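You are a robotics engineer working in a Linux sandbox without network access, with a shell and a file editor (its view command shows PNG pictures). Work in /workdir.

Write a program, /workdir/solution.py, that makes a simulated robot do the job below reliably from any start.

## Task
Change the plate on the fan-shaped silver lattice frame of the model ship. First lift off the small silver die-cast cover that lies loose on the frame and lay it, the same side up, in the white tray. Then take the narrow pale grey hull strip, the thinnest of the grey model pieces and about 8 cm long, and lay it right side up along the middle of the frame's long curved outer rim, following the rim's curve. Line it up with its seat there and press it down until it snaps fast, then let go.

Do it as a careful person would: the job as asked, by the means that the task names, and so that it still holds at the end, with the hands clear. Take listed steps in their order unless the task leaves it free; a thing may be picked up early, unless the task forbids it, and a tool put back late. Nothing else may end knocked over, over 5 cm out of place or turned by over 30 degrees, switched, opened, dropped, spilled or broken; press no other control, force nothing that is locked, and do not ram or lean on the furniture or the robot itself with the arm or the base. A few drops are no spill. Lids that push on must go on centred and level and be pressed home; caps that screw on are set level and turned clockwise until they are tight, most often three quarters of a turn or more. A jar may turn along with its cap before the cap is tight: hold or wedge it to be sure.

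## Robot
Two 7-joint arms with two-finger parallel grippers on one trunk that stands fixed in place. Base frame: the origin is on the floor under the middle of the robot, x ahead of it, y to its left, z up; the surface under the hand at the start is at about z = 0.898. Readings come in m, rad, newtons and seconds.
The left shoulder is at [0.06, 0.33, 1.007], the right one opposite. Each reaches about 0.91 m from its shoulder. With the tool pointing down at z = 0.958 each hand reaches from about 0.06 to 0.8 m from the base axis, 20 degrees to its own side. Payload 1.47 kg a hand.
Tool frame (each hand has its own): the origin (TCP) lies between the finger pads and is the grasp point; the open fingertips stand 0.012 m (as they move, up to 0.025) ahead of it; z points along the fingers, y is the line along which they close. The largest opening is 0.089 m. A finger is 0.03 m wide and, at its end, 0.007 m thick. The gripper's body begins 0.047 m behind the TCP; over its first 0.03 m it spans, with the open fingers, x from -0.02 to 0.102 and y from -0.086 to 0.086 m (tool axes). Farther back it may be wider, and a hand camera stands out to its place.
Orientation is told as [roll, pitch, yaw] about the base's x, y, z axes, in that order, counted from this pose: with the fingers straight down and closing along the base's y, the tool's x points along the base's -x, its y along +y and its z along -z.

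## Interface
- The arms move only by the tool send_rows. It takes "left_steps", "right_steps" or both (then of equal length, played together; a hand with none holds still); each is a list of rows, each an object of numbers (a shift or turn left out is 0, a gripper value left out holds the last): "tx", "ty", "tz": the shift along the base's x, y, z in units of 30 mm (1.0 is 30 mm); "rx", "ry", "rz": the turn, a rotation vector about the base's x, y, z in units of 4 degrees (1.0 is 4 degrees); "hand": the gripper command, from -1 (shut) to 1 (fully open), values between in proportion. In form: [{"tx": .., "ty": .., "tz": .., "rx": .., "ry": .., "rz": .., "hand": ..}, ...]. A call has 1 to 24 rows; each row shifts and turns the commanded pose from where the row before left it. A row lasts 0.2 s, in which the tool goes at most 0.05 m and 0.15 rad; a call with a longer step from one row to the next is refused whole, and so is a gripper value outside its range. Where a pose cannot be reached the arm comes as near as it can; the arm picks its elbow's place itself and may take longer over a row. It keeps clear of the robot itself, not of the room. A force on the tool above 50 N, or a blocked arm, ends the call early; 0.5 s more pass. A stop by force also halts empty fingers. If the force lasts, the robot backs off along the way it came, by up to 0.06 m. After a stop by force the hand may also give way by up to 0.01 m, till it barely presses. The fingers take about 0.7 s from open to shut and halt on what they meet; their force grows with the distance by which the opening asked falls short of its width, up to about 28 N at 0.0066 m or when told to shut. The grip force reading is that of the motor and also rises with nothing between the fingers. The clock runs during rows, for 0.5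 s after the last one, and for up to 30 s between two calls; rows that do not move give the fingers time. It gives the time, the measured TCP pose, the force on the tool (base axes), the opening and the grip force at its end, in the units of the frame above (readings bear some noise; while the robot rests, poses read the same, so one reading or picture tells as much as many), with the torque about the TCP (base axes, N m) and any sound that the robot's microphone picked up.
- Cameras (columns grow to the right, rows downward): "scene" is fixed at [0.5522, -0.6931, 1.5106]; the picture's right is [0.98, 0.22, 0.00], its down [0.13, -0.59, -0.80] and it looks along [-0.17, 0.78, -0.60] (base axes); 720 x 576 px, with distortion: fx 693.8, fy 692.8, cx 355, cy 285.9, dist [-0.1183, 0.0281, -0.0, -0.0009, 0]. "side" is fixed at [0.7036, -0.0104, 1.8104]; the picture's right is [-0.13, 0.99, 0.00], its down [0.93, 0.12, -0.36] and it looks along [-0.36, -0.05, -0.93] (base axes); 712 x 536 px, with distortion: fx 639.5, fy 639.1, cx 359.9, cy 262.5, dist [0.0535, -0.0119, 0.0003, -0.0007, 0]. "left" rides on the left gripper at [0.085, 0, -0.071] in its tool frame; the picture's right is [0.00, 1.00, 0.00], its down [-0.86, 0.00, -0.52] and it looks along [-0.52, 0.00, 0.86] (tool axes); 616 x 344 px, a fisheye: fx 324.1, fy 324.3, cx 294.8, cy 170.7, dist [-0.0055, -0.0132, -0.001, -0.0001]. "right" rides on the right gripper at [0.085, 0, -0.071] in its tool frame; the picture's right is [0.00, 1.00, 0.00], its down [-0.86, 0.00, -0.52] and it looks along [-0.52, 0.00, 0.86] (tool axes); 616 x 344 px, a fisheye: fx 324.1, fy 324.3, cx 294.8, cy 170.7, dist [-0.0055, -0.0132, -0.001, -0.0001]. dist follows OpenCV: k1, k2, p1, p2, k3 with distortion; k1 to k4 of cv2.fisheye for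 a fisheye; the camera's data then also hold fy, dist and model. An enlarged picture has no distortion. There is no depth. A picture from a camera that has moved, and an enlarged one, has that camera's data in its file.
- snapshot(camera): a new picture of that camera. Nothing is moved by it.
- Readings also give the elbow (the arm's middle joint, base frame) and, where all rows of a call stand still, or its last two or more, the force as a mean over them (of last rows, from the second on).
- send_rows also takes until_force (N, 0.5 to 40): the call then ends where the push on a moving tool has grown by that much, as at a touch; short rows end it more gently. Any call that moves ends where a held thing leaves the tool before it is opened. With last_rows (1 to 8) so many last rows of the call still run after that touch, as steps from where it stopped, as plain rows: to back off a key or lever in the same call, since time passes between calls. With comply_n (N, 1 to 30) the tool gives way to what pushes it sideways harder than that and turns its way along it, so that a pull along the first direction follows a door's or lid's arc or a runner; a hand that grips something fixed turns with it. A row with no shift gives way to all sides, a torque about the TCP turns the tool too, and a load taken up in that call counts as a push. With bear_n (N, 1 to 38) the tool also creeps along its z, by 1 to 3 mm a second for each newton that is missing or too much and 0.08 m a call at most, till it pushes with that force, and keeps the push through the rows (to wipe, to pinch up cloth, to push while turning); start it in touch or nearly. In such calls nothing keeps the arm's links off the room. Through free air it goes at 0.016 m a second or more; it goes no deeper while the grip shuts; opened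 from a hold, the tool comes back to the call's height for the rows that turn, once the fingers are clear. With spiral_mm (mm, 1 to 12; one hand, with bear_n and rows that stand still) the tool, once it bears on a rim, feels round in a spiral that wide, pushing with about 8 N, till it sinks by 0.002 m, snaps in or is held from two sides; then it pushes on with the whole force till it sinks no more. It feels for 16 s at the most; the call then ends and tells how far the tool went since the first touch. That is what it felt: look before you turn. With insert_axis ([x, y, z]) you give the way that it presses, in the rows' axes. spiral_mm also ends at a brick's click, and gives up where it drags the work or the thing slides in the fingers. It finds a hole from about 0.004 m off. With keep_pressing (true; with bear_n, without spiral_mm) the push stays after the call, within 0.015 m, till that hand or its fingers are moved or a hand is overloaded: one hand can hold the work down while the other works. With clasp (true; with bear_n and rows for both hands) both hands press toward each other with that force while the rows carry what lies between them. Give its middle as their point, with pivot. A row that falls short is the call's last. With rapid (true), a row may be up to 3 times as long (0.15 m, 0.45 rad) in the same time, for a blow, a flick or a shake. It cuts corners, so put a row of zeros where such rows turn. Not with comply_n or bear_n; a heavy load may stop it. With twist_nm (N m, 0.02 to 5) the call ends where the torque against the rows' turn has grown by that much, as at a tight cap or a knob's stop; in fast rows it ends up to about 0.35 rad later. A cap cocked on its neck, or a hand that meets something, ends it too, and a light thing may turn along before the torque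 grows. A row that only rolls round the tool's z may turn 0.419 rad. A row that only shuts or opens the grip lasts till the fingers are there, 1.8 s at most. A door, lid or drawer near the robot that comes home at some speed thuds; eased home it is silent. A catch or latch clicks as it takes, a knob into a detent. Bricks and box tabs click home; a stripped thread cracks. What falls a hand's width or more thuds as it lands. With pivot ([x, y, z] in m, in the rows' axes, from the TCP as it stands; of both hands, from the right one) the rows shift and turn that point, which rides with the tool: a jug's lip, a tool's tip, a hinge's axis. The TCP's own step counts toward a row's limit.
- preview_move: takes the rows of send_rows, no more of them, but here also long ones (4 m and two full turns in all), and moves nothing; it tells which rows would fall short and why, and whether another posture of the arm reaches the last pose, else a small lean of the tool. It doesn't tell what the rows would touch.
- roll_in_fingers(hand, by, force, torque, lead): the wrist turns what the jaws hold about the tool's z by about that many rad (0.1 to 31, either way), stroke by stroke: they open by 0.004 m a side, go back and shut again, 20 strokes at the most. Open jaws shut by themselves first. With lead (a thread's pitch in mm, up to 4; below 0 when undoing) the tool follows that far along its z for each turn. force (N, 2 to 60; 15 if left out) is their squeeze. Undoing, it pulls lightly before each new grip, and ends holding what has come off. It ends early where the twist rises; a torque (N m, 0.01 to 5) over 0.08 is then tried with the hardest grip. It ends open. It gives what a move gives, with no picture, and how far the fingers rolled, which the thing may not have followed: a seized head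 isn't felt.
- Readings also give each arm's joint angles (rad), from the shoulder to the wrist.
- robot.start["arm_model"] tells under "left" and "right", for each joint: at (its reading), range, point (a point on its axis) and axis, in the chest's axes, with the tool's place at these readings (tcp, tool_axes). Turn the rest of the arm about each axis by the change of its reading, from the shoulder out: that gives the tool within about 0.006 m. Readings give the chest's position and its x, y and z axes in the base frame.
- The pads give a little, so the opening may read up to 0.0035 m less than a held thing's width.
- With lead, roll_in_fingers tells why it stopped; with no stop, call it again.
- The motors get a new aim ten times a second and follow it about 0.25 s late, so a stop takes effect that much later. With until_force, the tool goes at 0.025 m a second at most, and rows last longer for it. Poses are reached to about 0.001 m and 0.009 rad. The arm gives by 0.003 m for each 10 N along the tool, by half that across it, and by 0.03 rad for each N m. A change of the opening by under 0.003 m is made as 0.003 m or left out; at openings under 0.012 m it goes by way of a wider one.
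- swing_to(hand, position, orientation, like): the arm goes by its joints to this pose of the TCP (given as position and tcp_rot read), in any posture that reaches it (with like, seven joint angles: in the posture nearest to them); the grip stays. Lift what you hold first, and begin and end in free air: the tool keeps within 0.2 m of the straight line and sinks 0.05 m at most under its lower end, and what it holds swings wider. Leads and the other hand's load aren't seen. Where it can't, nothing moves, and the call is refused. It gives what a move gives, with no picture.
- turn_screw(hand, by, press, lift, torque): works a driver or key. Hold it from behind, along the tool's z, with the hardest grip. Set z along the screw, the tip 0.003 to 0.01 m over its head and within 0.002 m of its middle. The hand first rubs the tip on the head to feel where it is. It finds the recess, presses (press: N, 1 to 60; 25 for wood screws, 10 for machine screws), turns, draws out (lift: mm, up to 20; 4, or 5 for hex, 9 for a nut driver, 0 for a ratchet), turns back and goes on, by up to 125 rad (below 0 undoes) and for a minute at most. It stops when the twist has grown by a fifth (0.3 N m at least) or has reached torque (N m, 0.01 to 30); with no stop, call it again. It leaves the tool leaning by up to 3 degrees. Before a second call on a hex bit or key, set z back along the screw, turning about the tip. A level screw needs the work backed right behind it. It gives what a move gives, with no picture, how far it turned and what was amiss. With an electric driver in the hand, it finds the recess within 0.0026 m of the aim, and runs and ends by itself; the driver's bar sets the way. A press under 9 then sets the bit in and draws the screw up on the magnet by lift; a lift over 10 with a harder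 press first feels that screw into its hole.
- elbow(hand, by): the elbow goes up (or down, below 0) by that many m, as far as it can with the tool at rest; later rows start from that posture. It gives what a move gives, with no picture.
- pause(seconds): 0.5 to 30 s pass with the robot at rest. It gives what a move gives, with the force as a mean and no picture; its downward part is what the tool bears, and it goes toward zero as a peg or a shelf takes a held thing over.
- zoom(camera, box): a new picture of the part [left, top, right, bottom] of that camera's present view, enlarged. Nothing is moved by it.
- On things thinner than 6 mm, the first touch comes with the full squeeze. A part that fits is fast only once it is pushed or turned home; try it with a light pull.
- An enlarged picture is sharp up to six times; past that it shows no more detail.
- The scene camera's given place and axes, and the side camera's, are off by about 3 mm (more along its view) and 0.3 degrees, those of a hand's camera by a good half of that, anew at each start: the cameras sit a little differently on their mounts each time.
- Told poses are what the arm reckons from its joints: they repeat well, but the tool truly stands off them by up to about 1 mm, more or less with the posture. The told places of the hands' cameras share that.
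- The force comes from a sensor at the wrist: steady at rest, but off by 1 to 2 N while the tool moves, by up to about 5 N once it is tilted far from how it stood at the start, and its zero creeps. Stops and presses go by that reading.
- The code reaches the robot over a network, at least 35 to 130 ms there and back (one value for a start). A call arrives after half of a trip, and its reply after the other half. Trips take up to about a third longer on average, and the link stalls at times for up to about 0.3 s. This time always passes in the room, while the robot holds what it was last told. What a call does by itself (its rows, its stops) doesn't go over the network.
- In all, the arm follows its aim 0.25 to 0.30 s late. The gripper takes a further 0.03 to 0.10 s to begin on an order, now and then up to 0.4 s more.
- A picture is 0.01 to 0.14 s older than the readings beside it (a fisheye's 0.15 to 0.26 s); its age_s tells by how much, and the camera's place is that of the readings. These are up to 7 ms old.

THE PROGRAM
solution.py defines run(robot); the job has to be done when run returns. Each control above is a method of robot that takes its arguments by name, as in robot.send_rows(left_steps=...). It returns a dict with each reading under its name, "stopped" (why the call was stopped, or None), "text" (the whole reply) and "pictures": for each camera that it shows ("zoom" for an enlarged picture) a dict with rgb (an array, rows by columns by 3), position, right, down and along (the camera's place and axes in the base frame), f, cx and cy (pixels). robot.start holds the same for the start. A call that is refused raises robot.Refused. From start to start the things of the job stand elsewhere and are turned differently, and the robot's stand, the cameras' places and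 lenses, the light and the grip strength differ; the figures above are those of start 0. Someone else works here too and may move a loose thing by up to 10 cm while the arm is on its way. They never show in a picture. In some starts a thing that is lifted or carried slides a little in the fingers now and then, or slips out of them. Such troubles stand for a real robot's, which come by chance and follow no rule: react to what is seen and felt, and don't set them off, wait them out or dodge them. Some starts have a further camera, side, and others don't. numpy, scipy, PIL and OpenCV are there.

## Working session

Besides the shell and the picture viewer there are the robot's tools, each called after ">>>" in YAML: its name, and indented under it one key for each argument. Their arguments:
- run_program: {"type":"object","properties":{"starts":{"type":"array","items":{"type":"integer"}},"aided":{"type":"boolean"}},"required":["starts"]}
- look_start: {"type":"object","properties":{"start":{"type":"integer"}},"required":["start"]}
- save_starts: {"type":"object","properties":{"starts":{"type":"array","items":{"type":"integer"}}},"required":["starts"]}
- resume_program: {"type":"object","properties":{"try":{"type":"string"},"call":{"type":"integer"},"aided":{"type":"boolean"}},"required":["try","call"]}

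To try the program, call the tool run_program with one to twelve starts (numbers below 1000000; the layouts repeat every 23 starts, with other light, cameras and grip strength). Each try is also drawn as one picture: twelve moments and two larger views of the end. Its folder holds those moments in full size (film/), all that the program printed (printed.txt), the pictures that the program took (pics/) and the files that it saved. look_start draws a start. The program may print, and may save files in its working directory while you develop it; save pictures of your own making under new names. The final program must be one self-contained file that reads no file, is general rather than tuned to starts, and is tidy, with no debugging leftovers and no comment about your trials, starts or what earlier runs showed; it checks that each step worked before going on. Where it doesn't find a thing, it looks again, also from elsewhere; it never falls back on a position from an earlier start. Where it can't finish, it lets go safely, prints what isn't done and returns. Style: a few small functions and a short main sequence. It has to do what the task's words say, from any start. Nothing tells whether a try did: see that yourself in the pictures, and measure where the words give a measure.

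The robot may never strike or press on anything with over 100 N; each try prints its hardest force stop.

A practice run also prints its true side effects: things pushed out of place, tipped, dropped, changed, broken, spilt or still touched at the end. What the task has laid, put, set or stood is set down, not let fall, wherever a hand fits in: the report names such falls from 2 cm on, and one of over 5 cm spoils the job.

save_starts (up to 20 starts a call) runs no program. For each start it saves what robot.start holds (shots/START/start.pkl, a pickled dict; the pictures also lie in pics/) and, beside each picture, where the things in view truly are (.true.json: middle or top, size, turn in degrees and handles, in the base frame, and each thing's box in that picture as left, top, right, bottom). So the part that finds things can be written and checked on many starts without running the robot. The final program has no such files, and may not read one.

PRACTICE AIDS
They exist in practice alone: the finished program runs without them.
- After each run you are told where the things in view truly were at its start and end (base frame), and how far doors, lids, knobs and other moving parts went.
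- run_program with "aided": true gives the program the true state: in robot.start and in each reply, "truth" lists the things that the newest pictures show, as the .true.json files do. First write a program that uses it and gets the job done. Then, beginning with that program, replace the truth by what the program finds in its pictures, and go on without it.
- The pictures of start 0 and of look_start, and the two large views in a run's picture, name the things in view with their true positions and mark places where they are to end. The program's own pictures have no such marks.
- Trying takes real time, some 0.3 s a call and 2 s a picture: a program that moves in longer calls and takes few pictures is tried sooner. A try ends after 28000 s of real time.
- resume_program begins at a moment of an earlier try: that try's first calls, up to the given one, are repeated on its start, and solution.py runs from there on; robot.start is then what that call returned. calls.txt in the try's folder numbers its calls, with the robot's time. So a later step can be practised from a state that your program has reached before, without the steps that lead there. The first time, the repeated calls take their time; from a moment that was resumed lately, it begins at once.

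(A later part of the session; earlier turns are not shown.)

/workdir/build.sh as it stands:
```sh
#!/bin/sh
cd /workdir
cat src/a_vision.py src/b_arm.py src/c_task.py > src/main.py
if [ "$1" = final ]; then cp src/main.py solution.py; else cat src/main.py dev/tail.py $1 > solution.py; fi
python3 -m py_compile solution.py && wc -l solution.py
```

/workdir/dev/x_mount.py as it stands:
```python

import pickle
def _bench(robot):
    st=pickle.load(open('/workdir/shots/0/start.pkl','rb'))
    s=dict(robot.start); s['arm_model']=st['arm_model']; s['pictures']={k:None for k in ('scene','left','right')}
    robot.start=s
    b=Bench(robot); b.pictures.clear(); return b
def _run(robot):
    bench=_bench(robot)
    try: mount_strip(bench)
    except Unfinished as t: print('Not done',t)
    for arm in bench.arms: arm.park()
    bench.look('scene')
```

>>> run_program:
  starts: [2,3,4,5,7,9,10,0]
  aided: true

```text
start 2: the program ran to its end; ended at 617 s after 474 calls; force stops 0; side effects: none; picture: runs/089_start2/film.png
truly, at the start (base frame, m): die-cast hull cover middle [0.421, -0.193, 0.912], turned -90.0 degrees; parts tray top [0.67, -0.05, 0.903], turned -90.0 degrees; metal ship frame middle [0.39, -0.192, 0.903], turned -90.0 degrees; narrow hull strip middle [0.399, 0.148, 0.899], turned -90.0 degrees; starboard frame screw middle [0.309, -0.236, 0.913], turned to -0.0 degrees (shut 0.0, open 3240.0); port frame screw middle [0.309, -0.148, 0.913], turned to -0.0 degrees (shut 0.0, open 3240.0); tweezers middle [0.646, 0.08, 0.905], turned -21.0 degrees; tweezers leg middle [0.641, 0.088, 0.905], turned to -0.0 degrees (shut 0.0, open 5.0); phone middle [0.645, 0.243, 0.906], turned -96.0 degrees; parts tray middle [0.67, -0.05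, 0.91], turned -90.0 degrees; remote number 9 key middle [0.701, 0.16, 0.917], slid to -0.0 (shut 0.0, open 0.001); measuring cup middle [0.714, 0.11, 0.916], turned -90.0 degrees; remote number 8 key middle [0.704, 0.17, 0.917], slid to -0.0 (shut 0.0, open 0.001); remote number 6 key middle [0.711, 0.157, 0.917], slid to -0.0 (shut 0.0, open 0.001); remote number 7 key middle [0.707, 0.181, 0.917], slid to -0.0 (shut 0.0, open 0.001); remote number 5 key middle [0.714, 0.167, 0.917], slid to -0.0 (shut 0.0, open 0.001)
truly, at the end (base frame, m): die-cast hull cover middle [0.666, -0.047, 0.909], turned -91.0 degrees; parts tray top [0.67, -0.05, 0.903], turned -90.0 degrees; metal ship frame middle [0.384, -0.181, 0.903], turned -98.0 degrees; narrow hull strip middle [0.41, 0.122, 0.899], turned -93.0 degrees; tweezers middle [0.646, 0.08, 0.905], turned -21.0 degrees; tweezers leg middle [0.641, 0.088, 0.905], turned to -0.0 degrees (shut 0.0, open 5.0); port frame screw middle [0.31, -0.127, 0.913], turned to 0.0 degrees (shut 0.0, open 3240.0); phone middle [0.645, 0.243, 0.906], turned -96.0 degrees; remote number 9 key middle [0.701, 0.16, 0.917], slid to -0.0 (shut 0.0, open 0.001); remote number 8 key middle [0.704, 0.17, 0.917], slid to -0.0 (shut 0.0, open 0.001); remote number 7 key middle [0.707, 0.181, 0.917], slid to -0.0 (shut 0.0, open 0.001); remote number 6 key middle [0.711, 0.157, 0.917], slid to -0.0 (shut 0.0, open 0.001); measuring cup middle [0.714, 0.11, 0.916], turned -90.0 degrees; cable clip middle [0.607, 0.355, 0.906], turned -62.0 degrees; remote number 5 key middle [0.714, 0.167, 0.917], slid to -0.0 (shut 0.0, open 0.001); remote number 4 key middle [0.717, 0.177, 0.917], slid to -0.0 (shut 0.0, open 0.001)
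truly, parts that move: starboard frame screw turns from 0 (shut) to 3240 (open) degrees: -0 at the start, -0 to -0 on the way, 0 at the end; port frame screw turns from 0 (shut) to 3240 (open) degrees: -0 at the start, -0 to -0 on the way, 0 at the end; tweezers leg turns from 0 (shut) to 5 (open) degrees: -0 at the start, -0 to -0 on the way, -0 at the end; remote number 9 key slides from 0 (shut) to 1 (open) mm: -0 at the start, -0 to -0 on the way, -0 at the end; remote number 8 key slides from 0 (shut) to 1 (open) mm: -0 at the start, -0 to -0 on the way, -0 at the end; remote number 6 key slides from 0 (shut) to 1 (open) mm: -0 at the start, -0 to -0 on the way, -0 at the end; remote number 7 key slides from 0 (shut) to 1 (open) mm: -0 at the start, -0 to -0 on the way, -0 at the end; remote number 5 key slides from 0 (shut) to 1 (open) mm: -0 at the start, -0 to -0 on the way, -0 at the end
slips 3 short 0

start 3: the program ran to its end; ended at 439 s after 338 calls; force stops 1, the hardest at 50 N; side effects: spine strip tipped; picture: runs/089_start3/film.png
truly, at the start (base frame, m): die-cast hull cover middle [0.511, -0.101, 0.912], turned -90.0 degrees; parts tray top [0.72, -0.05, 0.903], turned -90.0 degrees; metal ship frame middle [0.48, -0.1, 0.903], turned -90.0 degrees; narrow hull strip middle [0.449, 0.148, 0.899], turned -90.0 degrees; strip of black tape middle [0.649, -0.211, 0.9], turned -90.0 degrees; nipper handle middle [0.711, -0.227, 0.904], turned to -0.0 degrees (shut 0.0, open 16.0); parts tray middle [0.72, -0.05, 0.91], turned -90.0 degrees; tweezers middle [0.696, 0.08, 0.905], turned -21.0 degrees; tweezers leg middle [0.691, 0.088, 0.905], turned to -0.0 degrees (shut 0.0, open 5.0)
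truly, at the end (base frame, m): die-cast hull cover middle [0.721, -0.055, 0.909], turned 91.0 degrees; parts tray top [0.72, -0.05, 0.903], turned -90.0 degrees; metal ship frame middle [0.479, -0.1, 0.903], turned -90.0 degrees; narrow hull strip middle [0.517, -0.006, 0.91], turned -89.0 degrees; port frame screw middle [0.399, -0.056, 0.913], turned to 0.0 degrees (shut 0.0, open 3240.0); tweezers middle [0.696, 0.08, 0.905], turned -21.0 degrees; tweezers leg middle [0.691, 0.088, 0.905], turned to -0.0 degrees (shut 0.0, open 5.0); parts tray middle [0.72, -0.05, 0.91], turned -90.0 degrees; strip of black tape middle [0.649, -0.211, 0.9], turned -90.0 degrees; measuring cup middle [0.764, 0.11, 0.916], turned -90.0 degrees; remote number 9 key middle [0.751, 0.16, 0.917], slid to -0.0 (shut 0.0, open 0.001); wooden stick middle [0.773, 0.127, 0.911], turned 141.0 degrees; nipper handle middle [0.711, -0.227, 0.904], turned to -0.0 degrees (shut 0.0, open 16.0); long screwdriver middle [0.743, 0.146, 0.904], turned 156.0 degrees; phone middle [0.695, 0.243, 0.906], turned -96.0 degrees; remote control middle [0.794, 0.158, 0.908], turned -107.0 degrees
truly, parts that move: nipper handle turns from 0 (shut) to 16 (open) degrees: -0 at the start, -0 to -0 on the way, -0 at the end; tweezers leg turns from 0 (shut) to 5 (open) degrees: -0 at the start, -0 to -0 on the way, -0 at the end; work light key slides from 0 (shut) to 1 (open) mm: -0 at the start, -0 to -0 on the way, -0 at the end; remote number 9 key slides from 0 (shut) to 1 (open) mm: -0 at the start, -0 to -0 on the way, -0 at the end; port frame screw turns from 0 (shut) to 3240 (open) degrees: -0 at the start, -0 to -0 on the way, 0 at the end; starboard frame screw turns from 0 (shut) to 3240 (open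) degrees: -0 at the start, -0 to -0 on the way, 0 at the end; torch button slides from 0 (shut) to 2 (open) mm: -0 at the start, -0 to -0 on the way, -0 at the end; remote number 8 key slides from 0 (shut) to 1 (open) mm: -0 at the start, -0 to -0 on the way, -0 at the end
slips 5 short 0

start 4: the program ran to its end; ended at 475 s after 328 calls; force stops 1, the hardest at 50 N; side effects: none; picture: runs/089_start4/film.png
truly, at the start (base frame, m): die-cast hull cover middle [0.421, -0.161, 0.912], turned -90.0 degrees; parts tray top [0.67, 0.0, 0.903], turned -90.0 degrees; metal ship frame middle [0.39, -0.16, 0.903], turned -90.0 degrees; narrow hull strip middle [0.399, 0.198, 0.899], turned -90.0 degrees; strip of black tape middle [0.599, -0.161, 0.9], turned -90.0 degrees; nipper handle middle [0.661, -0.177, 0.904], turned to -0.0 degrees (shut 0.0, open 16.0); tweezers middle [0.646, 0.13, 0.905], turned -21.0 degrees; tweezers leg middle [0.641, 0.138, 0.905], turned to -0.0 degrees (shut 0.0, open 5.0); computer mouse middle [0.661, -0.287, 0.918], turned -78.0 degrees; parts tray middle [0.67, 0.0, 0.91], turned -90.0 degrees; sprue nippers middle [0.707, -0.18, 0.904], turned -106.0 degrees; phone middle [0.645, 0.293, 0.906], turned -96.0 degrees; remote number 9 key middle [0.701, 0.21, 0.917], slid to -0.0 (shut 0.0, open 0.001); measuring cup middle [0.714, 0.16, 0.916], turned -90.0 degrees; model holder stand middle [0.61, -0.442, 0.93], turned -90.0 degrees; remote number 8 key middle [0.704, 0.22, 0.917], slid to -0.0 (shut 0.0, open 0.001)
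truly, at the end (base frame, m): die-cast hull cover middle [0.667, 0.002, 0.909], turned -93.0 degrees; parts tray top [0.67, 0.0, 0.903], turned -90.0 degrees; metal ship frame middle [0.387, -0.165, 0.903], turned -91.0 degrees; narrow hull strip middle [0.463, -0.161, 0.907], turned -91.0 degrees; strip of black tape middle [0.599, -0.161, 0.9], turned -90.0 degrees; port frame screw middle [0.308, -0.119, 0.913], turned to 0.0 degrees (shut 0.0, open 3240.0); starboard frame screw middle [0.306, -0.208, 0.913], turned to 0.0 degrees (shut 0.0, open 3240.0); nipper handle middle [0.661, -0.177, 0.904], turned to -0.0 degrees (shut 0.0, open 16.0); computer mouse middle [0.661, -0.287, 0.918], turned -78.0 degrees; sprue nippers middle [0.707, -0.18, 0.904], turned -106.0 degrees; parts tray middle [0.67, 0.0, 0.91], turned -90.0 degrees; pink sanding stick middle [0.651, -0.385, 0.902], turned -28.0 degrees; large deck panel middle [0.765, -0.134, 0.905], turned -18.0 degrees; model holder stand middle [0.61, -0.442, 0.93], turned -90.0 degrees; short sanding stick middle [0.677, -0.38, 0.901], turned -33.0 degrees; black paint jar cap middle [0.712, -0.377, 0.939], turned -165.0 degrees
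truly, parts that move: nipper handle turns from 0 (shut) to 16 (open) degrees: -0 at the start, -0 to -0 on the way, -0 at the end; tweezers leg turns from 0 (shut) to 5 (open) degrees: -0 at the start, -0 to -0 on the way, -0 at the end; remote number 9 key slides from 0 (shut) to 1 (open) mm: -0 at the start, -0 to -0 on the way, -0 at the end; remote number 8 key slides from 0 (shut) to 1 (open) mm: -0 at the start, -0 to -0 on the way, -0 at the end; work light key slides from 0 (shut) to 1 (open) mm: -0 at the start, -0 to -0 on the way, -0 at the end; port frame screw turns from 0 (shut) to 3240 (open) degrees: -0 at the start, -0 to -0 on the way, 0 at the end; starboard frame screw turns from 0 (shut) to 3240 (open) degrees: -0 at the start, -0 to -0 on the way, 0 at the end; torch button slides from 0 (shut) to 2 (open) mm: -0 at the start, -0 to -0 on the way, -0 at the end
slips 2 short 0

start 5: the program ran to its end; ended at 314 s after 243 calls; force stops 1, the hardest at 50 N; side effects: spine strip tipped; picture: runs/089_start5/film.png
truly, at the start (base frame, m): die-cast hull cover middle [0.496, -0.051, 0.912], turned -90.0 degrees; parts tray top [0.67, 0.0, 0.903], turned -90.0 degrees; metal ship frame middle [0.465, -0.05, 0.903], turned -90.0 degrees; narrow hull strip middle [0.399, 0.198, 0.899], turned -90.0 degrees; strip of black tape middle [0.599, -0.161, 0.9], turned -90.0 degrees; tweezers middle [0.646, 0.13, 0.905], turned -21.0 degrees; tweezers leg middle [0.641, 0.138, 0.905], turned to -0.0 degrees (shut 0.0, open 5.0); nipper handle middle [0.661, -0.177, 0.904], turned to -0.0 degrees (shut 0.0, open 16.0); phone middle [0.645, 0.293, 0.906], turned -96.0 degrees; computer mouse middle [0.661, -0.287, 0.918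], turned -78.0 degrees; parts tray middle [0.67, 0.0, 0.91], turned -90.0 degrees
truly, at the end (base frame, m): die-cast hull cover middle [0.669, 0.0, 0.909], turned 89.0 degrees; parts tray top [0.67, 0.0, 0.903], turned -90.0 degrees; metal ship frame middle [0.465, -0.05, 0.903], turned -90.0 degrees; narrow hull strip middle [0.547, -0.065, 0.908], turned -93.0 degrees; strip of black tape middle [0.599, -0.161, 0.9], turned -90.0 degrees; parts tray middle [0.67, 0.0, 0.91], turned -90.0 degrees; starboard frame screw middle [0.385, -0.094, 0.913], turned to 0.0 degrees (shut 0.0, open 3240.0); nipper handle middle [0.661, -0.177, 0.904], turned to -0.0 degrees (shut 0.0, open 16.0); port frame screw middle [0.385, -0.006, 0.913], turned to 0.0 degrees (shut 0.0, open 3240.0); sprue nippers middle [0.707, -0.18, 0.904], turned -106.0 degrees; tweezers middle [0.646, 0.13, 0.905], turned -21.0 degrees; large deck panel middle [0.765, -0.134, 0.905], turned -18.0 degrees; tweezers leg middle [0.641, 0.138, 0.905], turned to -0.0 degrees (shut 0.0, open 5.0); computer mouse middle [0.661, -0.287, 0.918], turned -78.0 degrees; small screw middle [0.821, -0.07, 0.906], turned 17.0 degrees; small screw middle [0.822, -0.079, 0.906], turned -57.0 degrees
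truly, parts that move: tweezers leg turns from 0 (shut) to 5 (open) degrees: -0 at the start, -0 to -0 on the way, -0 at the end; nipper handle turns from 0 (shut) to 16 (open) degrees: -0 at the start, -0 to -0 on the way, -0 at the end; work light key slides from 0 (shut) to 1 (open) mm: -0 at the start, -0 to -0 on the way, -0 at the end; lamp remote key slides from 0 (shut) to 1 (open) mm: -0 at the start, -0 to -0 on the way, -0 at the end; work light dimmer key slides from 0 (shut) to 1 (open) mm: -0 at the start, -0 to -0 on the way, -0 at the end; remote number 9 key slides from 0 (shut) to 1 (open) mm: -0 at the start, -0 to -0 on the way, -0 at the end; port frame screw turns from 0 (shut) to 3240 (open) degrees: -0 at the start, -0 to -0 on the way, 0 at the end; starboard frame screw turns from 0 (shut) to 3240 (open) degrees: -0 at the start, -0 to -0 on the way, 0 at the end
slips 0 short 5

start 7: the program ran to its end; ended at 372 s after 269 calls; force stops 0; side effects: spine strip tipped; picture: runs/089_start7/film.png
truly, at the start (base frame, m): die-cast hull cover middle [0.319, -0.151, 0.912], turned -90.0 degrees; parts tray top [0.62, -0.1, 0.903], turned -90.0 degrees; metal ship frame middle [0.288, -0.15, 0.903], turned -90.0 degrees; starboard frame screw middle [0.207, -0.194, 0.913], turned to -0.0 degrees (shut 0.0, open 3240.0); narrow hull strip middle [0.349, 0.098, 0.899], turned -90.0 degrees; strip of black tape middle [0.549, -0.261, 0.9], turned -90.0 degrees; port frame screw middle [0.207, -0.106, 0.913], turned to -0.0 degrees (shut 0.0, open 3240.0); nipper handle middle [0.611, -0.277, 0.904], turned to -0.0 degrees (shut 0.0, open 16.0); computer mouse middle [0.611, -0.387, 0.918], turned -78.0 degrees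; tweezers leg middle [0.591, 0.038, 0.905], turned to -0.0 degrees (shut 0.0, open 5.0); tweezers middle [0.596, 0.03, 0.905], turned -21.0 degrees; phone middle [0.595, 0.193, 0.906], turned -96.0 degrees; window insert middle [0.599, -0.452, 0.901], turned -19.0 degrees; sprue nippers middle [0.657, -0.28, 0.904], turned -106.0 degrees; window insert middle [0.609, -0.453, 0.901], turned -7.0 degrees; model holder stand middle [0.56, -0.542, 0.93], turned -90.0 degrees
truly, at the end (base frame, m): die-cast hull cover middle [0.618, -0.094, 0.909], turned -91.0 degrees; parts tray top [0.62, -0.1, 0.903], turned -90.0 degrees; metal ship frame middle [0.287, -0.15, 0.903], turned -90.0 degrees; narrow hull strip middle [0.349, -0.151, 0.908], turned -86.0 degrees; port frame screw middle [0.207, -0.106, 0.913], turned to 0.0 degrees (shut 0.0, open 3240.0); starboard frame screw middle [0.207, -0.194, 0.913], turned to 0.0 degrees (shut 0.0, open 3240.0); strip of black tape middle [0.549, -0.261, 0.9], turned -90.0 degrees; parts tray middle [0.62, -0.1, 0.91], turned -90.0 degrees; bridge deck middle [0.348, 0.613, 0.907], turned -90.0 degrees; nipper handle middle [0.611, -0.277, 0.904], turned to -0.0 degrees (shut 0.0, open 16.0); tweezers middle [0.596, 0.03, 0.905], turned -21.0 degrees; tweezers leg middle [0.591, 0.038, 0.905], turned to -0.0 degrees (shut 0.0, open 5.0); white charging plug middle [0.527, 0.469, 0.9], turned 180.0 degrees; work light key middle [0.573, 0.443, 0.936], slid to -0.0 (shut 0.0, open 0.001); pipette middle [0.543, 0.408, 0.905], turned 8.0 degrees; mixing cup middle [0.581, 0.39, 0.92], turned -50.0 degrees
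truly, parts that move: starboard frame screw turns from 0 (shut) to 3240 (open) degrees: -0 at the start, -0 to -0 on the way, 0 at the end; port frame screw turns from 0 (shut) to 3240 (open) degrees: -0 at the start, -0 to -0 on the way, 0 at the end; nipper handle turns from 0 (shut) to 16 (open) degrees: -0 at the start, -0 to -0 on the way, -0 at the end; tweezers leg turns from 0 (shut) to 5 (open) degrees: -0 at the start, -0 to -0 on the way, -0 at the end; work light key slides from 0 (shut) to 1 (open) mm: -0 at the start, -0 to -0 on the way, -0 at the end; work light dimmer key slides from 0 (shut) to 1 (open) mm: -0 at the start, -0 to -0 on the way, -0 at the end; remote number 9 key slides from 0 (shut) to 1 (open) mm: -0 at the start, -0 to -0 on the way, -0 at the end; remote number 6 key slides from 0 (shut) to 1 (open) mm: -0 at the start, -0 to -0 on the way, -0 at the end
slips 3 short 0

start 9: the program ran to its end; ended at 331 s after 251 calls; force stops 0; side effects: none; picture: runs/089_start9/film.png
truly, at the start (base frame, m): die-cast hull cover middle [0.48, -0.101, 0.912], turned -90.0 degrees; parts tray top [0.67, -0.05, 0.903], turned -90.0 degrees; metal ship frame middle [0.449, -0.1, 0.903], turned -90.0 degrees; narrow hull strip middle [0.399, 0.148, 0.899], turned -90.0 degrees; tweezers middle [0.646, 0.08, 0.905], turned -21.0 degrees; tweezers leg middle [0.641, 0.088, 0.905], turned to -0.0 degrees (shut 0.0, open 5.0); strip of black tape middle [0.599, -0.211, 0.9], turned -90.0 degrees; phone middle [0.645, 0.243, 0.906], turned -96.0 degrees; cable clip middle [0.607, 0.355, 0.906], turned -62.0 degrees; remote number 9 key middle [0.701, 0.16, 0.917], slid to -0.0 (shut 0.0, open 0.001); remote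 number 8 key middle [0.704, 0.17, 0.917], slid to -0.0 (shut 0.0, open 0.001); remote number 7 key middle [0.707, 0.181, 0.917], slid to -0.0 (shut 0.0, open 0.001); remote number 6 key middle [0.711, 0.157, 0.917], slid to -0.0 (shut 0.0, open 0.001); remote number 5 key middle [0.714, 0.167, 0.917], slid to -0.0 (shut 0.0, open 0.001); measuring cup middle [0.714, 0.11, 0.916], turned -90.0 degrees; nipper handle middle [0.661, -0.227, 0.904], turned to -0.0 degrees (shut 0.0, open 16.0)
truly, at the end (base frame, m): die-cast hull cover middle [0.666, -0.045, 0.909], turned -91.0 degrees; parts tray top [0.67, -0.05, 0.903], turned -90.0 degrees; metal ship frame middle [0.447, -0.1, 0.903], turned -90.0 degrees; narrow hull strip middle [0.521, -0.102, 0.907], turned -89.0 degrees; port frame screw middle [0.367, -0.056, 0.913], turned to 0.0 degrees (shut 0.0, open 3240.0); starboard frame screw middle [0.367, -0.144, 0.913], turned to 0.0 degrees (shut 0.0, open 3240.0); strip of black tape middle [0.599, -0.211, 0.9], turned -90.0 degrees; parts tray middle [0.67, -0.05, 0.91], turned -90.0 degrees; nipper handle middle [0.661, -0.227, 0.904], turned to -0.0 degrees (shut 0.0, open 16.0); tweezers middle [0.646, 0.08, 0.905], turned -21.0 degrees; tweezers leg middle [0.641, 0.088, 0.905], turned to -0.0 degrees (shut 0.0, open 5.0); sprue nippers middle [0.707, -0.23, 0.904], turned -106.0 degrees; large deck panel middle [0.765, -0.184, 0.905], turned -18.0 degrees; computer mouse middle [0.661, -0.337, 0.918], turned -78.0 degrees; measuring cup middle [0.714, 0.11, 0.916], turned -90.0 degrees; wooden stick middle [0.723, 0.127, 0.911], turned 141.0 degrees
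truly, parts that move: tweezers leg turns from 0 (shut) to 5 (open) degrees: -0 at the start, -0 to -0 on the way, -0 at the end; remote number 9 key slides from 0 (shut) to 1 (open) mm: -0 at the start, -0 to -0 on the way, -0 at the end; remote number 8 key slides from 0 (shut) to 1 (open) mm: -0 at the start, -0 to -0 on the way, -0 at the end; remote number 7 key slides from 0 (shut) to 1 (open) mm: -0 at the start, -0 to -0 on the way, -0 at the end; remote number 6 key slides from 0 (shut) to 1 (open) mm: -0 at the start, -0 to -0 on the way, -0 at the end; remote number 5 key slides from 0 (shut) to 1 (open) mm: -0 at the start, -0 to -0 on the way, -0 at the end; nipper handle turns from 0 (shut) to 16 (open) degrees: -0 at the start, -0 to -0 on the way, -0 at the end; work light key slides from 0 (shut) to 1 (open) mm: -0 at the start, -0 to -0 on the way, -0 at the end
slips 1 short 0

start 10: the program ran to its end; ended at 500 s after 334 calls; force stops 1, the hardest at 50 N; side effects: none; picture: runs/089_start10/film.png
truly, at the start (base frame, m): die-cast hull cover middle [0.458, -0.051, 0.912], turned -90.0 degrees; parts tray top [0.67, 0.0, 0.903], turned -90.0 degrees; metal ship frame middle [0.427, -0.05, 0.903], turned -90.0 degrees; narrow hull strip middle [0.399, 0.198, 0.899], turned -90.0 degrees; strip of black tape middle [0.599, -0.161, 0.9], turned -90.0 degrees; tweezers middle [0.646, 0.13, 0.905], turned -21.0 degrees; tweezers leg middle [0.641, 0.138, 0.905], turned to -0.0 degrees (shut 0.0, open 5.0); nipper handle middle [0.661, -0.177, 0.904], turned to -0.0 degrees (shut 0.0, open 16.0); phone middle [0.645, 0.293, 0.906], turned -96.0 degrees; parts tray middle [0.67, 0.0, 0.91], turned -90.0 degrees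; computer mouse middle [0.661, -0.287, 0.918], turned -78.0 degrees; remote number 9 key middle [0.701, 0.211, 0.917], slid to -0.0 (shut 0.0, open 0.001); cable clip middle [0.607, 0.405, 0.906], turned -62.0 degrees; remote number 8 key middle [0.704, 0.221, 0.917], slid to -0.0 (shut 0.0, open 0.001); remote number 7 key middle [0.707, 0.231, 0.917], slid to -0.0 (shut 0.0, open 0.001); sprue nippers middle [0.707, -0.18, 0.904], turned -106.0 degrees
truly, at the end (base frame, m): die-cast hull cover middle [0.668, 0.003, 0.909], turned -92.0 degrees; parts tray top [0.67, 0.0, 0.903], turned -90.0 degrees; metal ship frame middle [0.412, -0.053, 0.903], turned -90.0 degrees; narrow hull strip middle [0.499, -0.046, 0.908], turned -91.0 degrees; strip of black tape middle [0.599, -0.161, 0.9], turned -90.0 degrees; parts tray middle [0.67, 0.0, 0.91], turned -90.0 degrees; nipper handle middle [0.661, -0.177, 0.904], turned to -0.0 degrees (shut 0.0, open 16.0); tweezers middle [0.646, 0.13, 0.905], turned -21.0 degrees; tweezers leg middle [0.641, 0.138, 0.905], turned to -0.0 degrees (shut 0.0, open 5.0); sprue nippers middle [0.707, -0.18, 0.904], turned -106.0 degrees; large deck panel middle [0.765, -0.134, 0.905], turned -18.0 degrees; computer mouse middle [0.661, -0.287, 0.918], turned -78.0 degrees; measuring cup middle [0.714, 0.16, 0.916], turned -90.0 degrees; wooden stick middle [0.723, 0.178, 0.911], turned 141.0 degrees; remote number 9 key middle [0.701, 0.211, 0.917], slid to -0.0 (shut 0.0, open 0.001); long screwdriver middle [0.693, 0.196, 0.904], turned 156.0 degrees
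truly, parts that move: tweezers leg turns from 0 (shut) to 5 (open) degrees: -0 at the start, -0 to -0 on the way, -0 at the end; nipper handle turns from 0 (shut) to 16 (open) degrees: -0 at the start, -0 to -0 on the way, -0 at the end; remote number 9 key slides from 0 (shut) to 1 (open) mm: -0 at the start, -0 to -0 on the way, -0 at the end; remote number 8 key slides from 0 (shut) to 1 (open) mm: -0 at the start, -0 to -0 on the way, -0 at the end; remote number 7 key slides from 0 (shut) to 1 (open) mm: -0 at the start, -0 to -0 on the way, -0 at the end; work light key slides from 0 (shut) to 1 (open) mm: -0 at the start, -0 to -0 on the way, -0 at the end; port frame screw turns from 0 (shut) to 3240 (open) degrees: -0 at the start, -0 to -0 on the way, 0 at the end; starboard frame screw turns from 0 (shut) to 3240 (open) degrees: -0 at the start, -0 to -0 on the way, 0 at the end
slips 1 short 3

start 0: the program ran to its end; ended at 480 s after 326 calls; force stops 0; side effects: none; picture: runs/089_start0/film.png
truly, at the start (base frame, m): die-cast hull cover middle [0.451, -0.101, 0.912], turned -90.0 degrees; parts tray top [0.62, -0.05, 0.903], turned -90.0 degrees; metal ship frame middle [0.42, -0.1, 0.903], turned -90.0 degrees; narrow hull strip middle [0.349, 0.148, 0.899], turned -90.0 degrees; port frame screw middle [0.339, -0.056, 0.913], turned to -0.0 degrees (shut 0.0, open 3240.0); starboard frame screw middle [0.339, -0.144, 0.913], turned to -0.0 degrees (shut 0.0, open 3240.0); tweezers middle [0.596, 0.08, 0.905], turned -21.0 degrees; tweezers leg middle [0.591, 0.088, 0.905], turned to -0.0 degrees (shut 0.0, open 5.0); phone middle [0.595, 0.243, 0.906], turned -96.0 degrees; remote number 9 key middle [0.651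, 0.16, 0.917], slid to -0.0 (shut 0.0, open 0.001); remote number 8 key middle [0.654, 0.17, 0.917], slid to -0.0 (shut 0.0, open 0.001); strip of black tape middle [0.549, -0.211, 0.9], turned -90.0 degrees; remote number 6 key middle [0.661, 0.157, 0.917], slid to -0.0 (shut 0.0, open 0.001); remote number 7 key middle [0.657, 0.181, 0.917], slid to -0.0 (shut 0.0, open 0.001); measuring cup middle [0.664, 0.11, 0.916], turned -90.0 degrees; remote number 5 key middle [0.664, 0.167, 0.917], slid to -0.0 (shut 0.0, open 0.001)
truly, at the end (base frame, m): die-cast hull cover middle [0.62, -0.048, 0.909], turned 89.0 degrees; parts tray top [0.62, -0.05, 0.903], turned -90.0 degrees; metal ship frame middle [0.422, -0.1, 0.903], turned -89.0 degrees; narrow hull strip middle [0.466, -0.074, 0.909], turned -68.0 degrees; port frame screw middle [0.341, -0.057, 0.913], turned to 0.0 degrees (shut 0.0, open 3240.0); starboard frame screw middle [0.342, -0.145, 0.913], turned to 0.0 degrees (shut 0.0, open 3240.0); parts tray middle [0.62, -0.05, 0.91], turned -90.0 degrees; strip of black tape middle [0.549, -0.211, 0.9], turned -90.0 degrees; tweezers middle [0.596, 0.08, 0.905], turned -21.0 degrees; tweezers leg middle [0.591, 0.088, 0.905], turned to -0.0 degrees (shut 0.0, open 5.0); nipper handle middle [0.611, -0.227, 0.904], turned to -0.0 degrees (shut 0.0, open 16.0); sprue nippers middle [0.657, -0.23, 0.904], turned -106.0 degrees; measuring cup middle [0.664, 0.11, 0.916], turned -90.0 degrees; large deck panel middle [0.715, -0.184, 0.905], turned -18.0 degrees; wooden stick middle [0.673, 0.127, 0.911], turned 141.0 degrees; remote number 9 key middle [0.651, 0.16, 0.917], slid to -0.0 (shut 0.0, open 0.001)
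truly, parts that move: port frame screw turns from 0 (shut) to 3240 (open) degrees: -0 at the start, -0 to -0 on the way, 0 at the end; starboard frame screw turns from 0 (shut) to 3240 (open) degrees: -0 at the start, -0 to -0 on the way, 0 at the end; tweezers leg turns from 0 (shut) to 5 (open) degrees: -0 at the start, -0 to -0 on the way, -0 at the end; remote number 9 key slides from 0 (shut) to 1 (open) mm: -0 at the start, -0 to -0 on the way, -0 at the end; remote number 8 key slides from 0 (shut) to 1 (open) mm: -0 at the start, -0 to -0 on the way, -0 at the end; remote number 6 key slides from 0 (shut) to 1 (open) mm: -0 at the start, -0 to -0 on the way, -0 at the end; remote number 7 key slides from 0 (shut) to 1 (open) mm: -0 at the start, -0 to -0 on the way, -0 at the end; remote number 5 key slides from 0 (shut) to 1 (open) mm: -0 at the start, -0 to -0 on the way, -0 at the end
slips 0 short 0
```

```bash
cd /workdir && for d in runs/089_start*; do echo "== $d"; cat $d/res.txt; done
```

```text
== runs/089_start0
drop 0 seat
  58 try0 (-15,-11,9|-87,13) slope -1 under 7..15 c 21 z9.9 op4.9 MISSED
  74 try1 (-14,-12,8|-89,16) slope 8 under 7..15 c 24 ROOM frame moved 0
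  92 try2 (-25,-16,7|-70,13) slope 9 under 10..19 c 27 z8.6 op8.5 up HOME
drop 1 way
  131 try0 (-47,80,7|-46,167) slope 6 under 13..22 c 27 z8.5 op8.5 up HOME
drop 2 way
  170 try0 (-46,19,8|-109,164) slope 9 under 14..34 c 27 z8.5 op8.8 up HOME
drop 3 sight
  209 try0 (-35,-15,8|-85,169) slope -10 under -15..-7 c -24 z8.5 op8.8 up HOME
drop 4 way
  248 try0 (-91,97,8|-95,162) slope -8 under -17..-6 c -27 z8.3 op8.5 up HOME
drop 5 seat
  287 try0 (-14,-14,7|-104,18) slope 6 under 8..36 c 27 z9.6 op8.8 up HOME
drop 6 way
== runs/089_start10
drop 0 way
  66 try0 (-29,28,6|-104,15) slope -8 under -30..-22 c -27 z9.3 op7.6 up MISSED
drop 1 sight
  105 try0 (-27,-5,9|-90,18) slope 8 under 1..8 free -21 z0.7 op9.2 up HOME
drop 2 sight
  143 try0 (-30,6,10|-94,166) slope 12 under 6..14 free -15 z1.6 op9.2 up HOME
drop 3 seat
  181 try0 (-19,4,10|-89,165) slope 13 under 4..12 c 18 z10.0 op8.8 up HOME
drop 4 seat
  222 try0 (-13,8,9|-81,166) slope -2 under -3..35 c 0 z10.5 op8.4 up HOME
drop 5 seat
  261 try0 (-18,0,10|-99,178) slope 1 under -1..6 c 3 z12.3 op6.1 MISSED
  277 try1 (-29,-10,8|-109,19) slope 6 under 5..15 c 12 ROOM frame moved 0
  295 try2 (-22,-14,7|-111,19) slope 2 under 10..36 c 27 z10.4 op8.8 up HOME
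drop 6 seat
== runs/089_start2
drop 0 seat
  71 try0 (-6,-6,10|-96,1) slope -0 under -12..32 c 18 z0.2 op19.5 MISSED
  94 try1 (-2,-5,10|-98,3) slope -0 under -36..35 c -12 ROOM frame moved 3
  113 try2 (-19,-7,9|-96,17) slope 11 under 0..7 c 9 z9.4 op9.7 up HOME
drop 1 seat
  158 try0 (-12,-5,9|-101,12) slope 5 under 0..6 c 6 z11.2 op8.6 up HOME
drop 2 seat
  196 try0 (-4,-2,12|-91,0) slope -1 under -35..34 c 12 z10.4 op9.4 up HOME
drop 3 seat
  236 try0 (-8,-10,10|-110,5) slope 3 under 5..36 c 21 z9.2 op9.0 up HOME
drop 4 way
  275 try0 (-41,1,9|-120,11) slope 0 under -36..0 c -21 z11.0 op5.9 MISSED
  291 try1 (-39,2,9|-124,11) slope 0 under -34..-1 c -24 ROOM frame moved 1
  309 try2 (-31,1,9|-107,12) slope 1 under -10..-1 c -12 z9.7 op5.9 MISSED
  326 try3 (-21,-2,10|-91,178) slope -1 under -3..4 c -3 ROOM frame moved 1
  344 try4 (-32,-3,10|-85,178) slope -1 under -4..3 c 0 z9.1 op9.4 up HOME
drop 5 sight
  383 try0 (-33,-2,9|-93,12) slope 2 under -5..1 c -3 z10.1 op6.2 MISSED
  400 try1 (-28,-1,9|-94,12) slope 2 under -6..1 free 24 z0.5 op9.0 up HOME
  418 try2 (-112,302,5|-90,90)  MISSED
  431 try3 (-112,302,5|-90,90)  MISSED
  444 try4 (-112,302,5|-90,90)  MISSED
  457 try5 (-112,302,5|-90,90)  MISSED
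GIVEN UP
== runs/089_start3
drop 0 slip
drop 1 seat
  83 try0 (-16,7,9|-88,166) slope 12 under 7..14 c 21 z13.1 op2.8 MISSED
  100 try1 (-21,9,9|-81,166) slope 10 under 9..17 c 27 ROOM frame moved 0
  118 try2 (-28,13,8|-97,168) slope 10 under 11..19 c 27 z8.5 op8.4 up HOME
drop 2 sight
  158 try0 (-37,-4,10|-93,178) slope -0 under -6..1 c -6 z8.5 op9.2 up HOME
drop 3 slip
drop 4 slip
  213 try0 (-43,74,8|-110,12) slope -3 under -35..-4 c 0 z8.7 op8.8 up MISSED
drop 5 slip
  251 try0 (-39,63,9|-85,12) slope 2 under -7..0 c -6 z8.6 op9.6 up MISSED
  269 try1 (-56,94,10|-82,14) slope 1 under -34..31 c 27 ROOM frame moved 0
  287 try2 (-52,94,12|-89,91)  MISSED
  300 try3 (-52,94,12|-89,91)  MISSED
  313 try4 (-52,94,12|-89,91)  MISSED
  326 try5 (-52,94,12|-89,91)  MISSED
GIVEN UP
== runs/089_start4
drop 0 sight
  58 try0 (-18,9,8|-78,19) slope -9 under -18..-10 c -27 z9.7 op8.6 up MISSED
drop 1 seat
  98 try0 (-18,10,8|-98,16) slope -9 under -18..-10 c -27 z8.4 op9.0 up MISSED
drop 2 way
  138 try0 (-26,65,9|-88,12) slope 1 under -4..3 c 0 z8.8 op9.4 up HOME
drop 3 seat
  177 try0 (-12,-2,10|-71,15) slope -4 under -35..0 c -27 z9.7 op9.0 up HOME
drop 4 seat
  217 try0 (-16,5,9|-90,18) slope -10 under -14..-6 c -21 z9.4 op9.0 up MISSED
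drop 5 way
  257 try0 (-48,114,6|-124,15) slope 10 under 16..26 c 27 z8.9 op2.7 MISSED
  273 try1 (-50,117,7|-125,20) slope 10 under 13..23 c 27 ROOM frame moved 1
  291 try2 (-46,110,6|-127,12) slope 10 under -36..26 c 27 z8.4 op9.0 up HOME
drop 6 seat
== runs/089_start5
drop 0 way
  83 try0 (-47,90,10|-71,14) slope -0 under -32..33 free 0 z0.1 op9.6 up HOME
drop 1 seat
  121 try0 (-18,-6,9|-92,18) slope 9 under 1..8 c 9 z10.4 op9.2 up HOME
drop 2 seat
  163 try0 (-11,-5,10|-93,166) slope -11 under -34..1 c -12 z10.4 op2.6 MISSED
  179 try1 (-8,-15,10|-93,90)  MISSED
  192 try2 (-8,-15,10|-93,90)  MISSED
  205 try3 (-8,-15,10|-93,90)  MISSED
  218 try4 (-8,-15,10|-93,90)  MISSED
  231 try5 (-8,-15,10|-93,90)  MISSED
GIVEN UP
== runs/089_start7
drop 0 sight
  64 try0 (-29,-12,8|-96,17) slope 4 under 0..7 free -24 z0.1 op9.6 up HOME
drop 1 slip
drop 2 slip
drop 3 seat
  136 try0 (-19,-1,10|-94,178) slope -0 under -2..5 c 3 z9.9 op7.2 up HOME
drop 4 way
  175 try0 (-30,13,8|-110,169) slope 11 under 12..21 c 27 z8.6 op8.0 up MISSED
  193 try1 (-22,155,1|-80,178) slope -1 under - free -15 z-0.6 op7.2 up HOME
drop 5 seat
  231 try0 (-20,-11,9|-92,167) slope -12 under -12..-4 c -18 z9.7 op8.8 up HOME
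drop 6 sight
== runs/089_start9
drop 0 way
  70 try0 (-38,65,9|-108,11) slope 1 under -9..1 c 3 z10.5 op5.6 MISSED
  86 try1 (-33,63,9|-110,12) slope 2 under -6..32 c 9 ROOM frame moved 0
  104 try2 (-24,56,7|-129,20) slope 11 under 9..24 c 27 z8.6 op9.2 up HOME
drop 1 seat
  147 try0 (-15,-1,9|-94,12) slope 4 under -5..2 c -3 z10.1 op5.9 MISSED
  163 try1 (-11,-1,9|-91,12) slope 6 under -2..4 c 3 ROOM frame moved 1
  182 try2 (-19,-1,9|-93,12) slope 2 under -6..0 c -6 z9.8 op6.7 MISSED
  199 try3 (-15,-1,9|-91,12) slope 2 under -6..0 c -6 ROOM frame moved 0
  217 try4 (-18,-1,9|-92,12) slope 2 under -5..1 c -3 z9.8 op6.7 MISSED
  234 try5 (-14,-1,9|-90,12) slope 1 under -6..1 c -6 ROOM frame moved 1
GIVEN UP
```

```bash
cd /workdir && cat dev/withhome.sh && sed -n '/^1[5-9][0-9] /,/^195 /p' runs/089_start5/log.txt | sed -n 1,75p | cut -c1-190
```

```text
#!/bin/sh
# withhome.sh homeX homeY armIndex   (resume right after a loss)
cd /workdir; ./build.sh "dev/x_mount.py $4"
sed -i "s/    strip = home = bench.locate(STRIP, lambda: search_strip(bench, frame, frame))/    home, arm = pose_at(($1, $2, 0.9), 0), bench.arms[$3]; arm.let_go(); arm.open(FULL_OPENING); arm.hover(level(arm.pose), 0.12)/" solution.py; grep -c "home, arm = pose_at" solution.py
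150 218.4 L send<open n=1  p=[400.6, 191.1, 922.5] rot=[-0.3, -0.1, 89.3] F=[1.0, 0.3, 0.3] op=9.6 g=18  
      TRUE narrow hull strip ([0.401, 0.189, 0.899], -92.0, 0)
151 220.1 L send<follow n=5  p=[400.8, 190.9, 941.2] rot=[-0.3, -0.1, 89.3] F=[0.9, 0.1, 0.0] op=9.6 g=18  
      TRUE narrow hull strip ([0.401, 0.189, 0.917], -92.0, 0)
152 223.7 L send<follow n=15  p=[537.4, -53.5, 942.8] rot=[0.4, 0.1, 87.5] F=[1.0, 0.4, 0.2] op=9.6 g=18  
      TRUE narrow hull strip ([0.538, -0.055, 0.919], -94.0, 1)
153 225.4 L send<follow n=4  p=[546.7, -52.0, 942.9] rot=[21.2, 0.2, 87.9] F=[0.9, -0.2, -0.4] op=9.6 g=18  
      SHORT out of reach, approached as far as the arm can: row 4 (row 4: the arm is stretched; short by 0.004 m and 0.122 rad) right_position: [0.3307, -0.4501,  [0.59, 1.127, -0.056, 0.347
      TRUE narrow hull strip ([0.539, -0.054, 0.921], -93.0, 22)
154 226.5 L send<open n=1  p=[546.4, -52.3, 942.7] rot=[21.3, 0.2, 87.9] F=[0.9, -0.2, -0.5] op=30.0 g=0  
      TRUE narrow hull strip ([0.544, -0.056, 0.908], -93.0, 167)
155 227.6 L send<open n=1  p=[546.4, -52.3, 942.7] rot=[21.3, 0.1, 87.9] F=[1.0, -0.2, -0.4] op=38.9 g=0  
      TRUE narrow hull strip ([0.544, -0.056, 0.908], -93.0, 166)
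156 229.0 L send<follow n=4  p=[544.3, -51.1, 953.6] rot=[21.1, 0.3, 87.9] F=[0.8, -0.1, -0.5] op=38.9 g=0  
      SHORT out of reach, approached as far as the arm can: row 4 (row 4: the arm is stretched; short by 0.005 m and 0.0 rad) right_position: [0.3307, -0.4501, 1. [0.569, 1.049, 0.045, 0.459
157 230.0 L send<follow n=1  p=[543.8, -50.4, 956.9] rot=[21.1, 0.3, 87.9] F=[0.8, -0.1, -0.8] op=38.9 g=0  
158 230.9 L send<follow n=1  p=[543.8, -50.4, 958.7] rot=[21.0, 0.4, 87.9] F=[1.1, 0.1, -0.5] op=38.9 g=0  
      SHORT out of reach, approached as far as the arm can: row 1 (row 1: the arm is stretched; short by 0.024 m and 0.0 rad) right_position: [0.3308, -0.4501, 1. [0.567, 1.084, 0.058, 0.379
159 231.8 L send<follow n=1  p=[542.7, -49.4, 962.4] rot=[21.1, 0.3, 87.9] F=[1.2, -0.2, -0.3] op=38.9 g=0  
      SHORT out of reach, approached as far as the arm can: row 1 (row 1: the arm is stretched; short by 0.02 m and 0.0 rad) right_position: [0.3307, -0.4501, 1.1 [0.567, 1.072, 0.061, 0.394
160 232.7 L send<follow n=1  p=[541.9, -48.9, 966.5] rot=[21.0, 0.4, 87.9] F=[1.0, 0.0, -0.6] op=38.9 g=0  
      SHORT out of reach, approached as far as the arm can: row 1 (row 1: the arm is stretched; short by 0.017 m and 0.0 rad) right_position: [0.3307, -0.4501, 1. [0.565, 1.061, 0.066, 0.398
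161 233.9 L send<open n=1  p=[541.8, -49.0, 966.7] rot=[21.0, 0.4, 87.9] F=[1.0, -0.1, -0.5] op=88.4 g=0  
162 235.5 L send<follow n=3  p=[541.8, -48.9, 1018.1] rot=[0.0, -0.1, 87.7] F=[1.3, -0.1, 0.1] op=88.4 g=0  
## drop 2 seat
163 snapshot {'camera': 'left'}
164 237.1 L send<open n=1  p=[541.8, -49.1, 1017.8] rot=[0.0, -0.2, 87.7] F=[1.2, -0.2, 0.2] op=24.1 g=0  
165 238.3 L send<follow n=2  p=[544.1, -56.7, 955.6] rot=[-0.1, -0.1, 87.3] F=[1.1, -0.1, -0.4] op=24.1 g=0  
166 snapshot {'camera': 'left'}
167 zoom {'camera': 'left', 'box': [167, 131, 427, 261]}
      findZ strip (503.1 -46.0 901.3 | -2.82 -11.11 -87.99) 0.53 0.32
      findZ UPT (544.9 -54.9 912.8 | -11.46 0.99 176.89) 0.76 0.44
      fit frame (555.5 -50.0 907.0 | 0.00 0.00 0.00) -> (557.3 -52.1 909.2 | -0.08 0.15 -0.08) 0.71
168 240.0 L send<open n=1  p=[544.2, -56.6, 956.1] rot=[-0.2, 0.0, 87.3] F=[1.1, 0.1, 0.1] op=19.1 g=0  
169 241.1 L send<follow n=2  p=[547.5, -42.9, 942.9] rot=[0.3, 0.3, 86.7] F=[1.0, -0.2, 0.1] op=19.1 g=0  
170 244.6 L send<touch_down n=24 {'until_force': 2.5} p=[547.7, -43.1, 932.2] rot=[0.3, 0.3, 86.7] F=[0.8, 0.3, 0.6] op=19.1 g=1 STOP the force on t 
171 245.9 L send<touch_down n=20 {'until_force': 2.5} p=[547.8, -43.0, 932.2] rot=[0.2, 0.3, 86.7] F=[0.8, 0.2, 0.4] op=19.1 g=0 STOP the force on t 
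172 246.8 L send<pick_strip n=1  p=[547.9, -43.0, 932.2] rot=[0.2, 0.3, 86.7] F=[0.7, 0.0, 2.1] op=19.1 g=0  
      TRUE narrow hull strip ([0.544, -0.057, 0.907], -93.0, 166)
173 247.8 L send<open n=1  p=[547.8, -43.3, 933.4] rot=[0.2, 0.0, 86.7] F=[2.0, -0.9, 2.2] op=2.6 g=21 STOP the force on the tool passed its limit at 50 N (the readings are from after the st
      TRUE narrow hull strip ([0.547, -0.066, 0.909], -93.0, 89)
##   163 try0 (-11,-5,10|-93,166) slope -11 under -34..1 c -12 z10.4 op2.6 MISSED
174 248.9 L send<open n=1  p=[548.4, -42.1, 932.2] rot=[0.3, 0.0, 86.7] F=[1.6, 0.2, 0.3] op=11.9 g=1  
      TRUE narrow hull strip ([0.547, -0.065, 0.908], -93.0, 90)
175 250.3 L send<follow n=4  p=[547.7, -42.4, 948.1] rot=[0.3, 0.0, 86.7] F=[0.9, 0.4, 0.2] op=11.9 g=0  
176 251.3 L send<follow n=1  p=[547.6, -42.3, 983.0] rot=[0.2, 0.0, 86.7] F=[1.0, 0.1, -0.1] op=11.9 g=0  
177 252.8 L send<open n=1  p=[547.5, -42.2, 982.7] rot=[0.3, 0.0, 86.7] F=[0.8, 0.1, 0.1] op=88.8 g=0  
178 253.8 L send<follow n=1  p=[547.4, -42.3, 1018.8] rot=[0.2, 0.1, 86.7] F=[0.9, 0.1, 0.6] op=88.8 g=0  
179 snapshot {'camera': 'left'}
180 255.4 L send<open n=1  p=[547.5, -42.3, 1018.1] rot=[0.3, 0.0, 86.7] F=[0.8, 0.2, 0.2] op=24.1 g=0  
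181 256.6 L send<follow n=2  p=[547.2, -65.2, 956.0] rot=[0.1, 0.1, 86.7] F=[1.4, 0.1, -0.2] op=24.1 g=0  
182 snapshot {'camera': 'left'}
183 zoom {'camera': 'left', 'box': [167, 130, 427, 260]}
      findZ strip (523.4 -116.0 897.4 | -1.30 -20.47 -105.82) 0.44 0.42
      findZ UPT (524.6 -116.5 896.8 | -2.41 -15.69 -105.36) 0.41 0.38
      findZg strip (550.3 -67.0 900.8 | 1.34 0.54 175.82) 0.40 0.29
      findZg UPT (550.6 -62.6 899.9 | 1.61 -0.94 177.69) 0.38 0.29
184 258.6 L send<follow n=1  p=[547.5, -64.8, 967.6] rot=[0.1, 0.1, 86.8] F=[1.0, 0.1, -0.3] op=24.1 g=0  
185 259.7 L send<follow n=2  p=[547.2, -65.3, 1008.2] rot=[-0.5, 0.0, 87.3] F=[1.0, 0.3, -0.1] op=24.1 g=0  
186 snapshot {'camera': 'left'}
187 zoom {'camera': 'left', 'box': [193, 91, 403, 196]}
      findZ strip (504.2 -47.3 900.5 | 0.23 -13.97 -90.95) 0.50 0.40
      findZ UPT (515.8 -46.7 899.4 | -1.82 -15.17 -87.97) 0.54 0.52
      findZg strip (550.3 -66.9 900.5 | 3.76 -0.61 175.78) 0.36 0.35
      findZg UPT (550.6 -61.1 899.3 | 6.24 0.24 177.70) 0.38 0.36
##   179 try1 (-8,-15,10|-93,90)  MISSED
188 262.0 L send<open n=1  p=[547.3, -65.3, 1008.3] rot=[-0.5, 0.0, 87.3] F=[0.8, 0.4, 0.2] op=32.7 g=0  
189 263.3 L send<follow n=3  p=[547.1, -65.2, 1023.2] rot=[-0.5, 0.0, 87.3] F=[1.0, 0.1, 0.0] op=32.7 g=0  
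190 264.5 L send<open n=1  p=[547.1, -65.2, 1023.1] rot=[-0.5, 0.0, 87.3] F=[0.8, 0.3, -0.1] op=88.4 g=0  
191 265.4 L send<follow n=1  p=[547.1, -65.3, 1018.6] rot=[0.2, 0.1, 87.3] F=[1.1, 0.1, 0.2] op=88.4 g=0  
192 snapshot {'camera': 'left'}
193 267.0 L send<open n=1  p=[547.3, -64.9, 1018.2] rot=[0.2, 0.1, 87.3] F=[1.2, 0.4, 0.2] op=24.4 g=0  
194 268.2 L send<follow n=2  p=[547.3, -64.6, 955.8] rot=[0.3, -0.1, 86.7] F=[1.2, 0.2, -0.1] op=24.4 g=0  
195 snapshot {'camera': 'left'}
196 zoom {'camera': 'left', 'box': [166, 129, 426, 259]}
```

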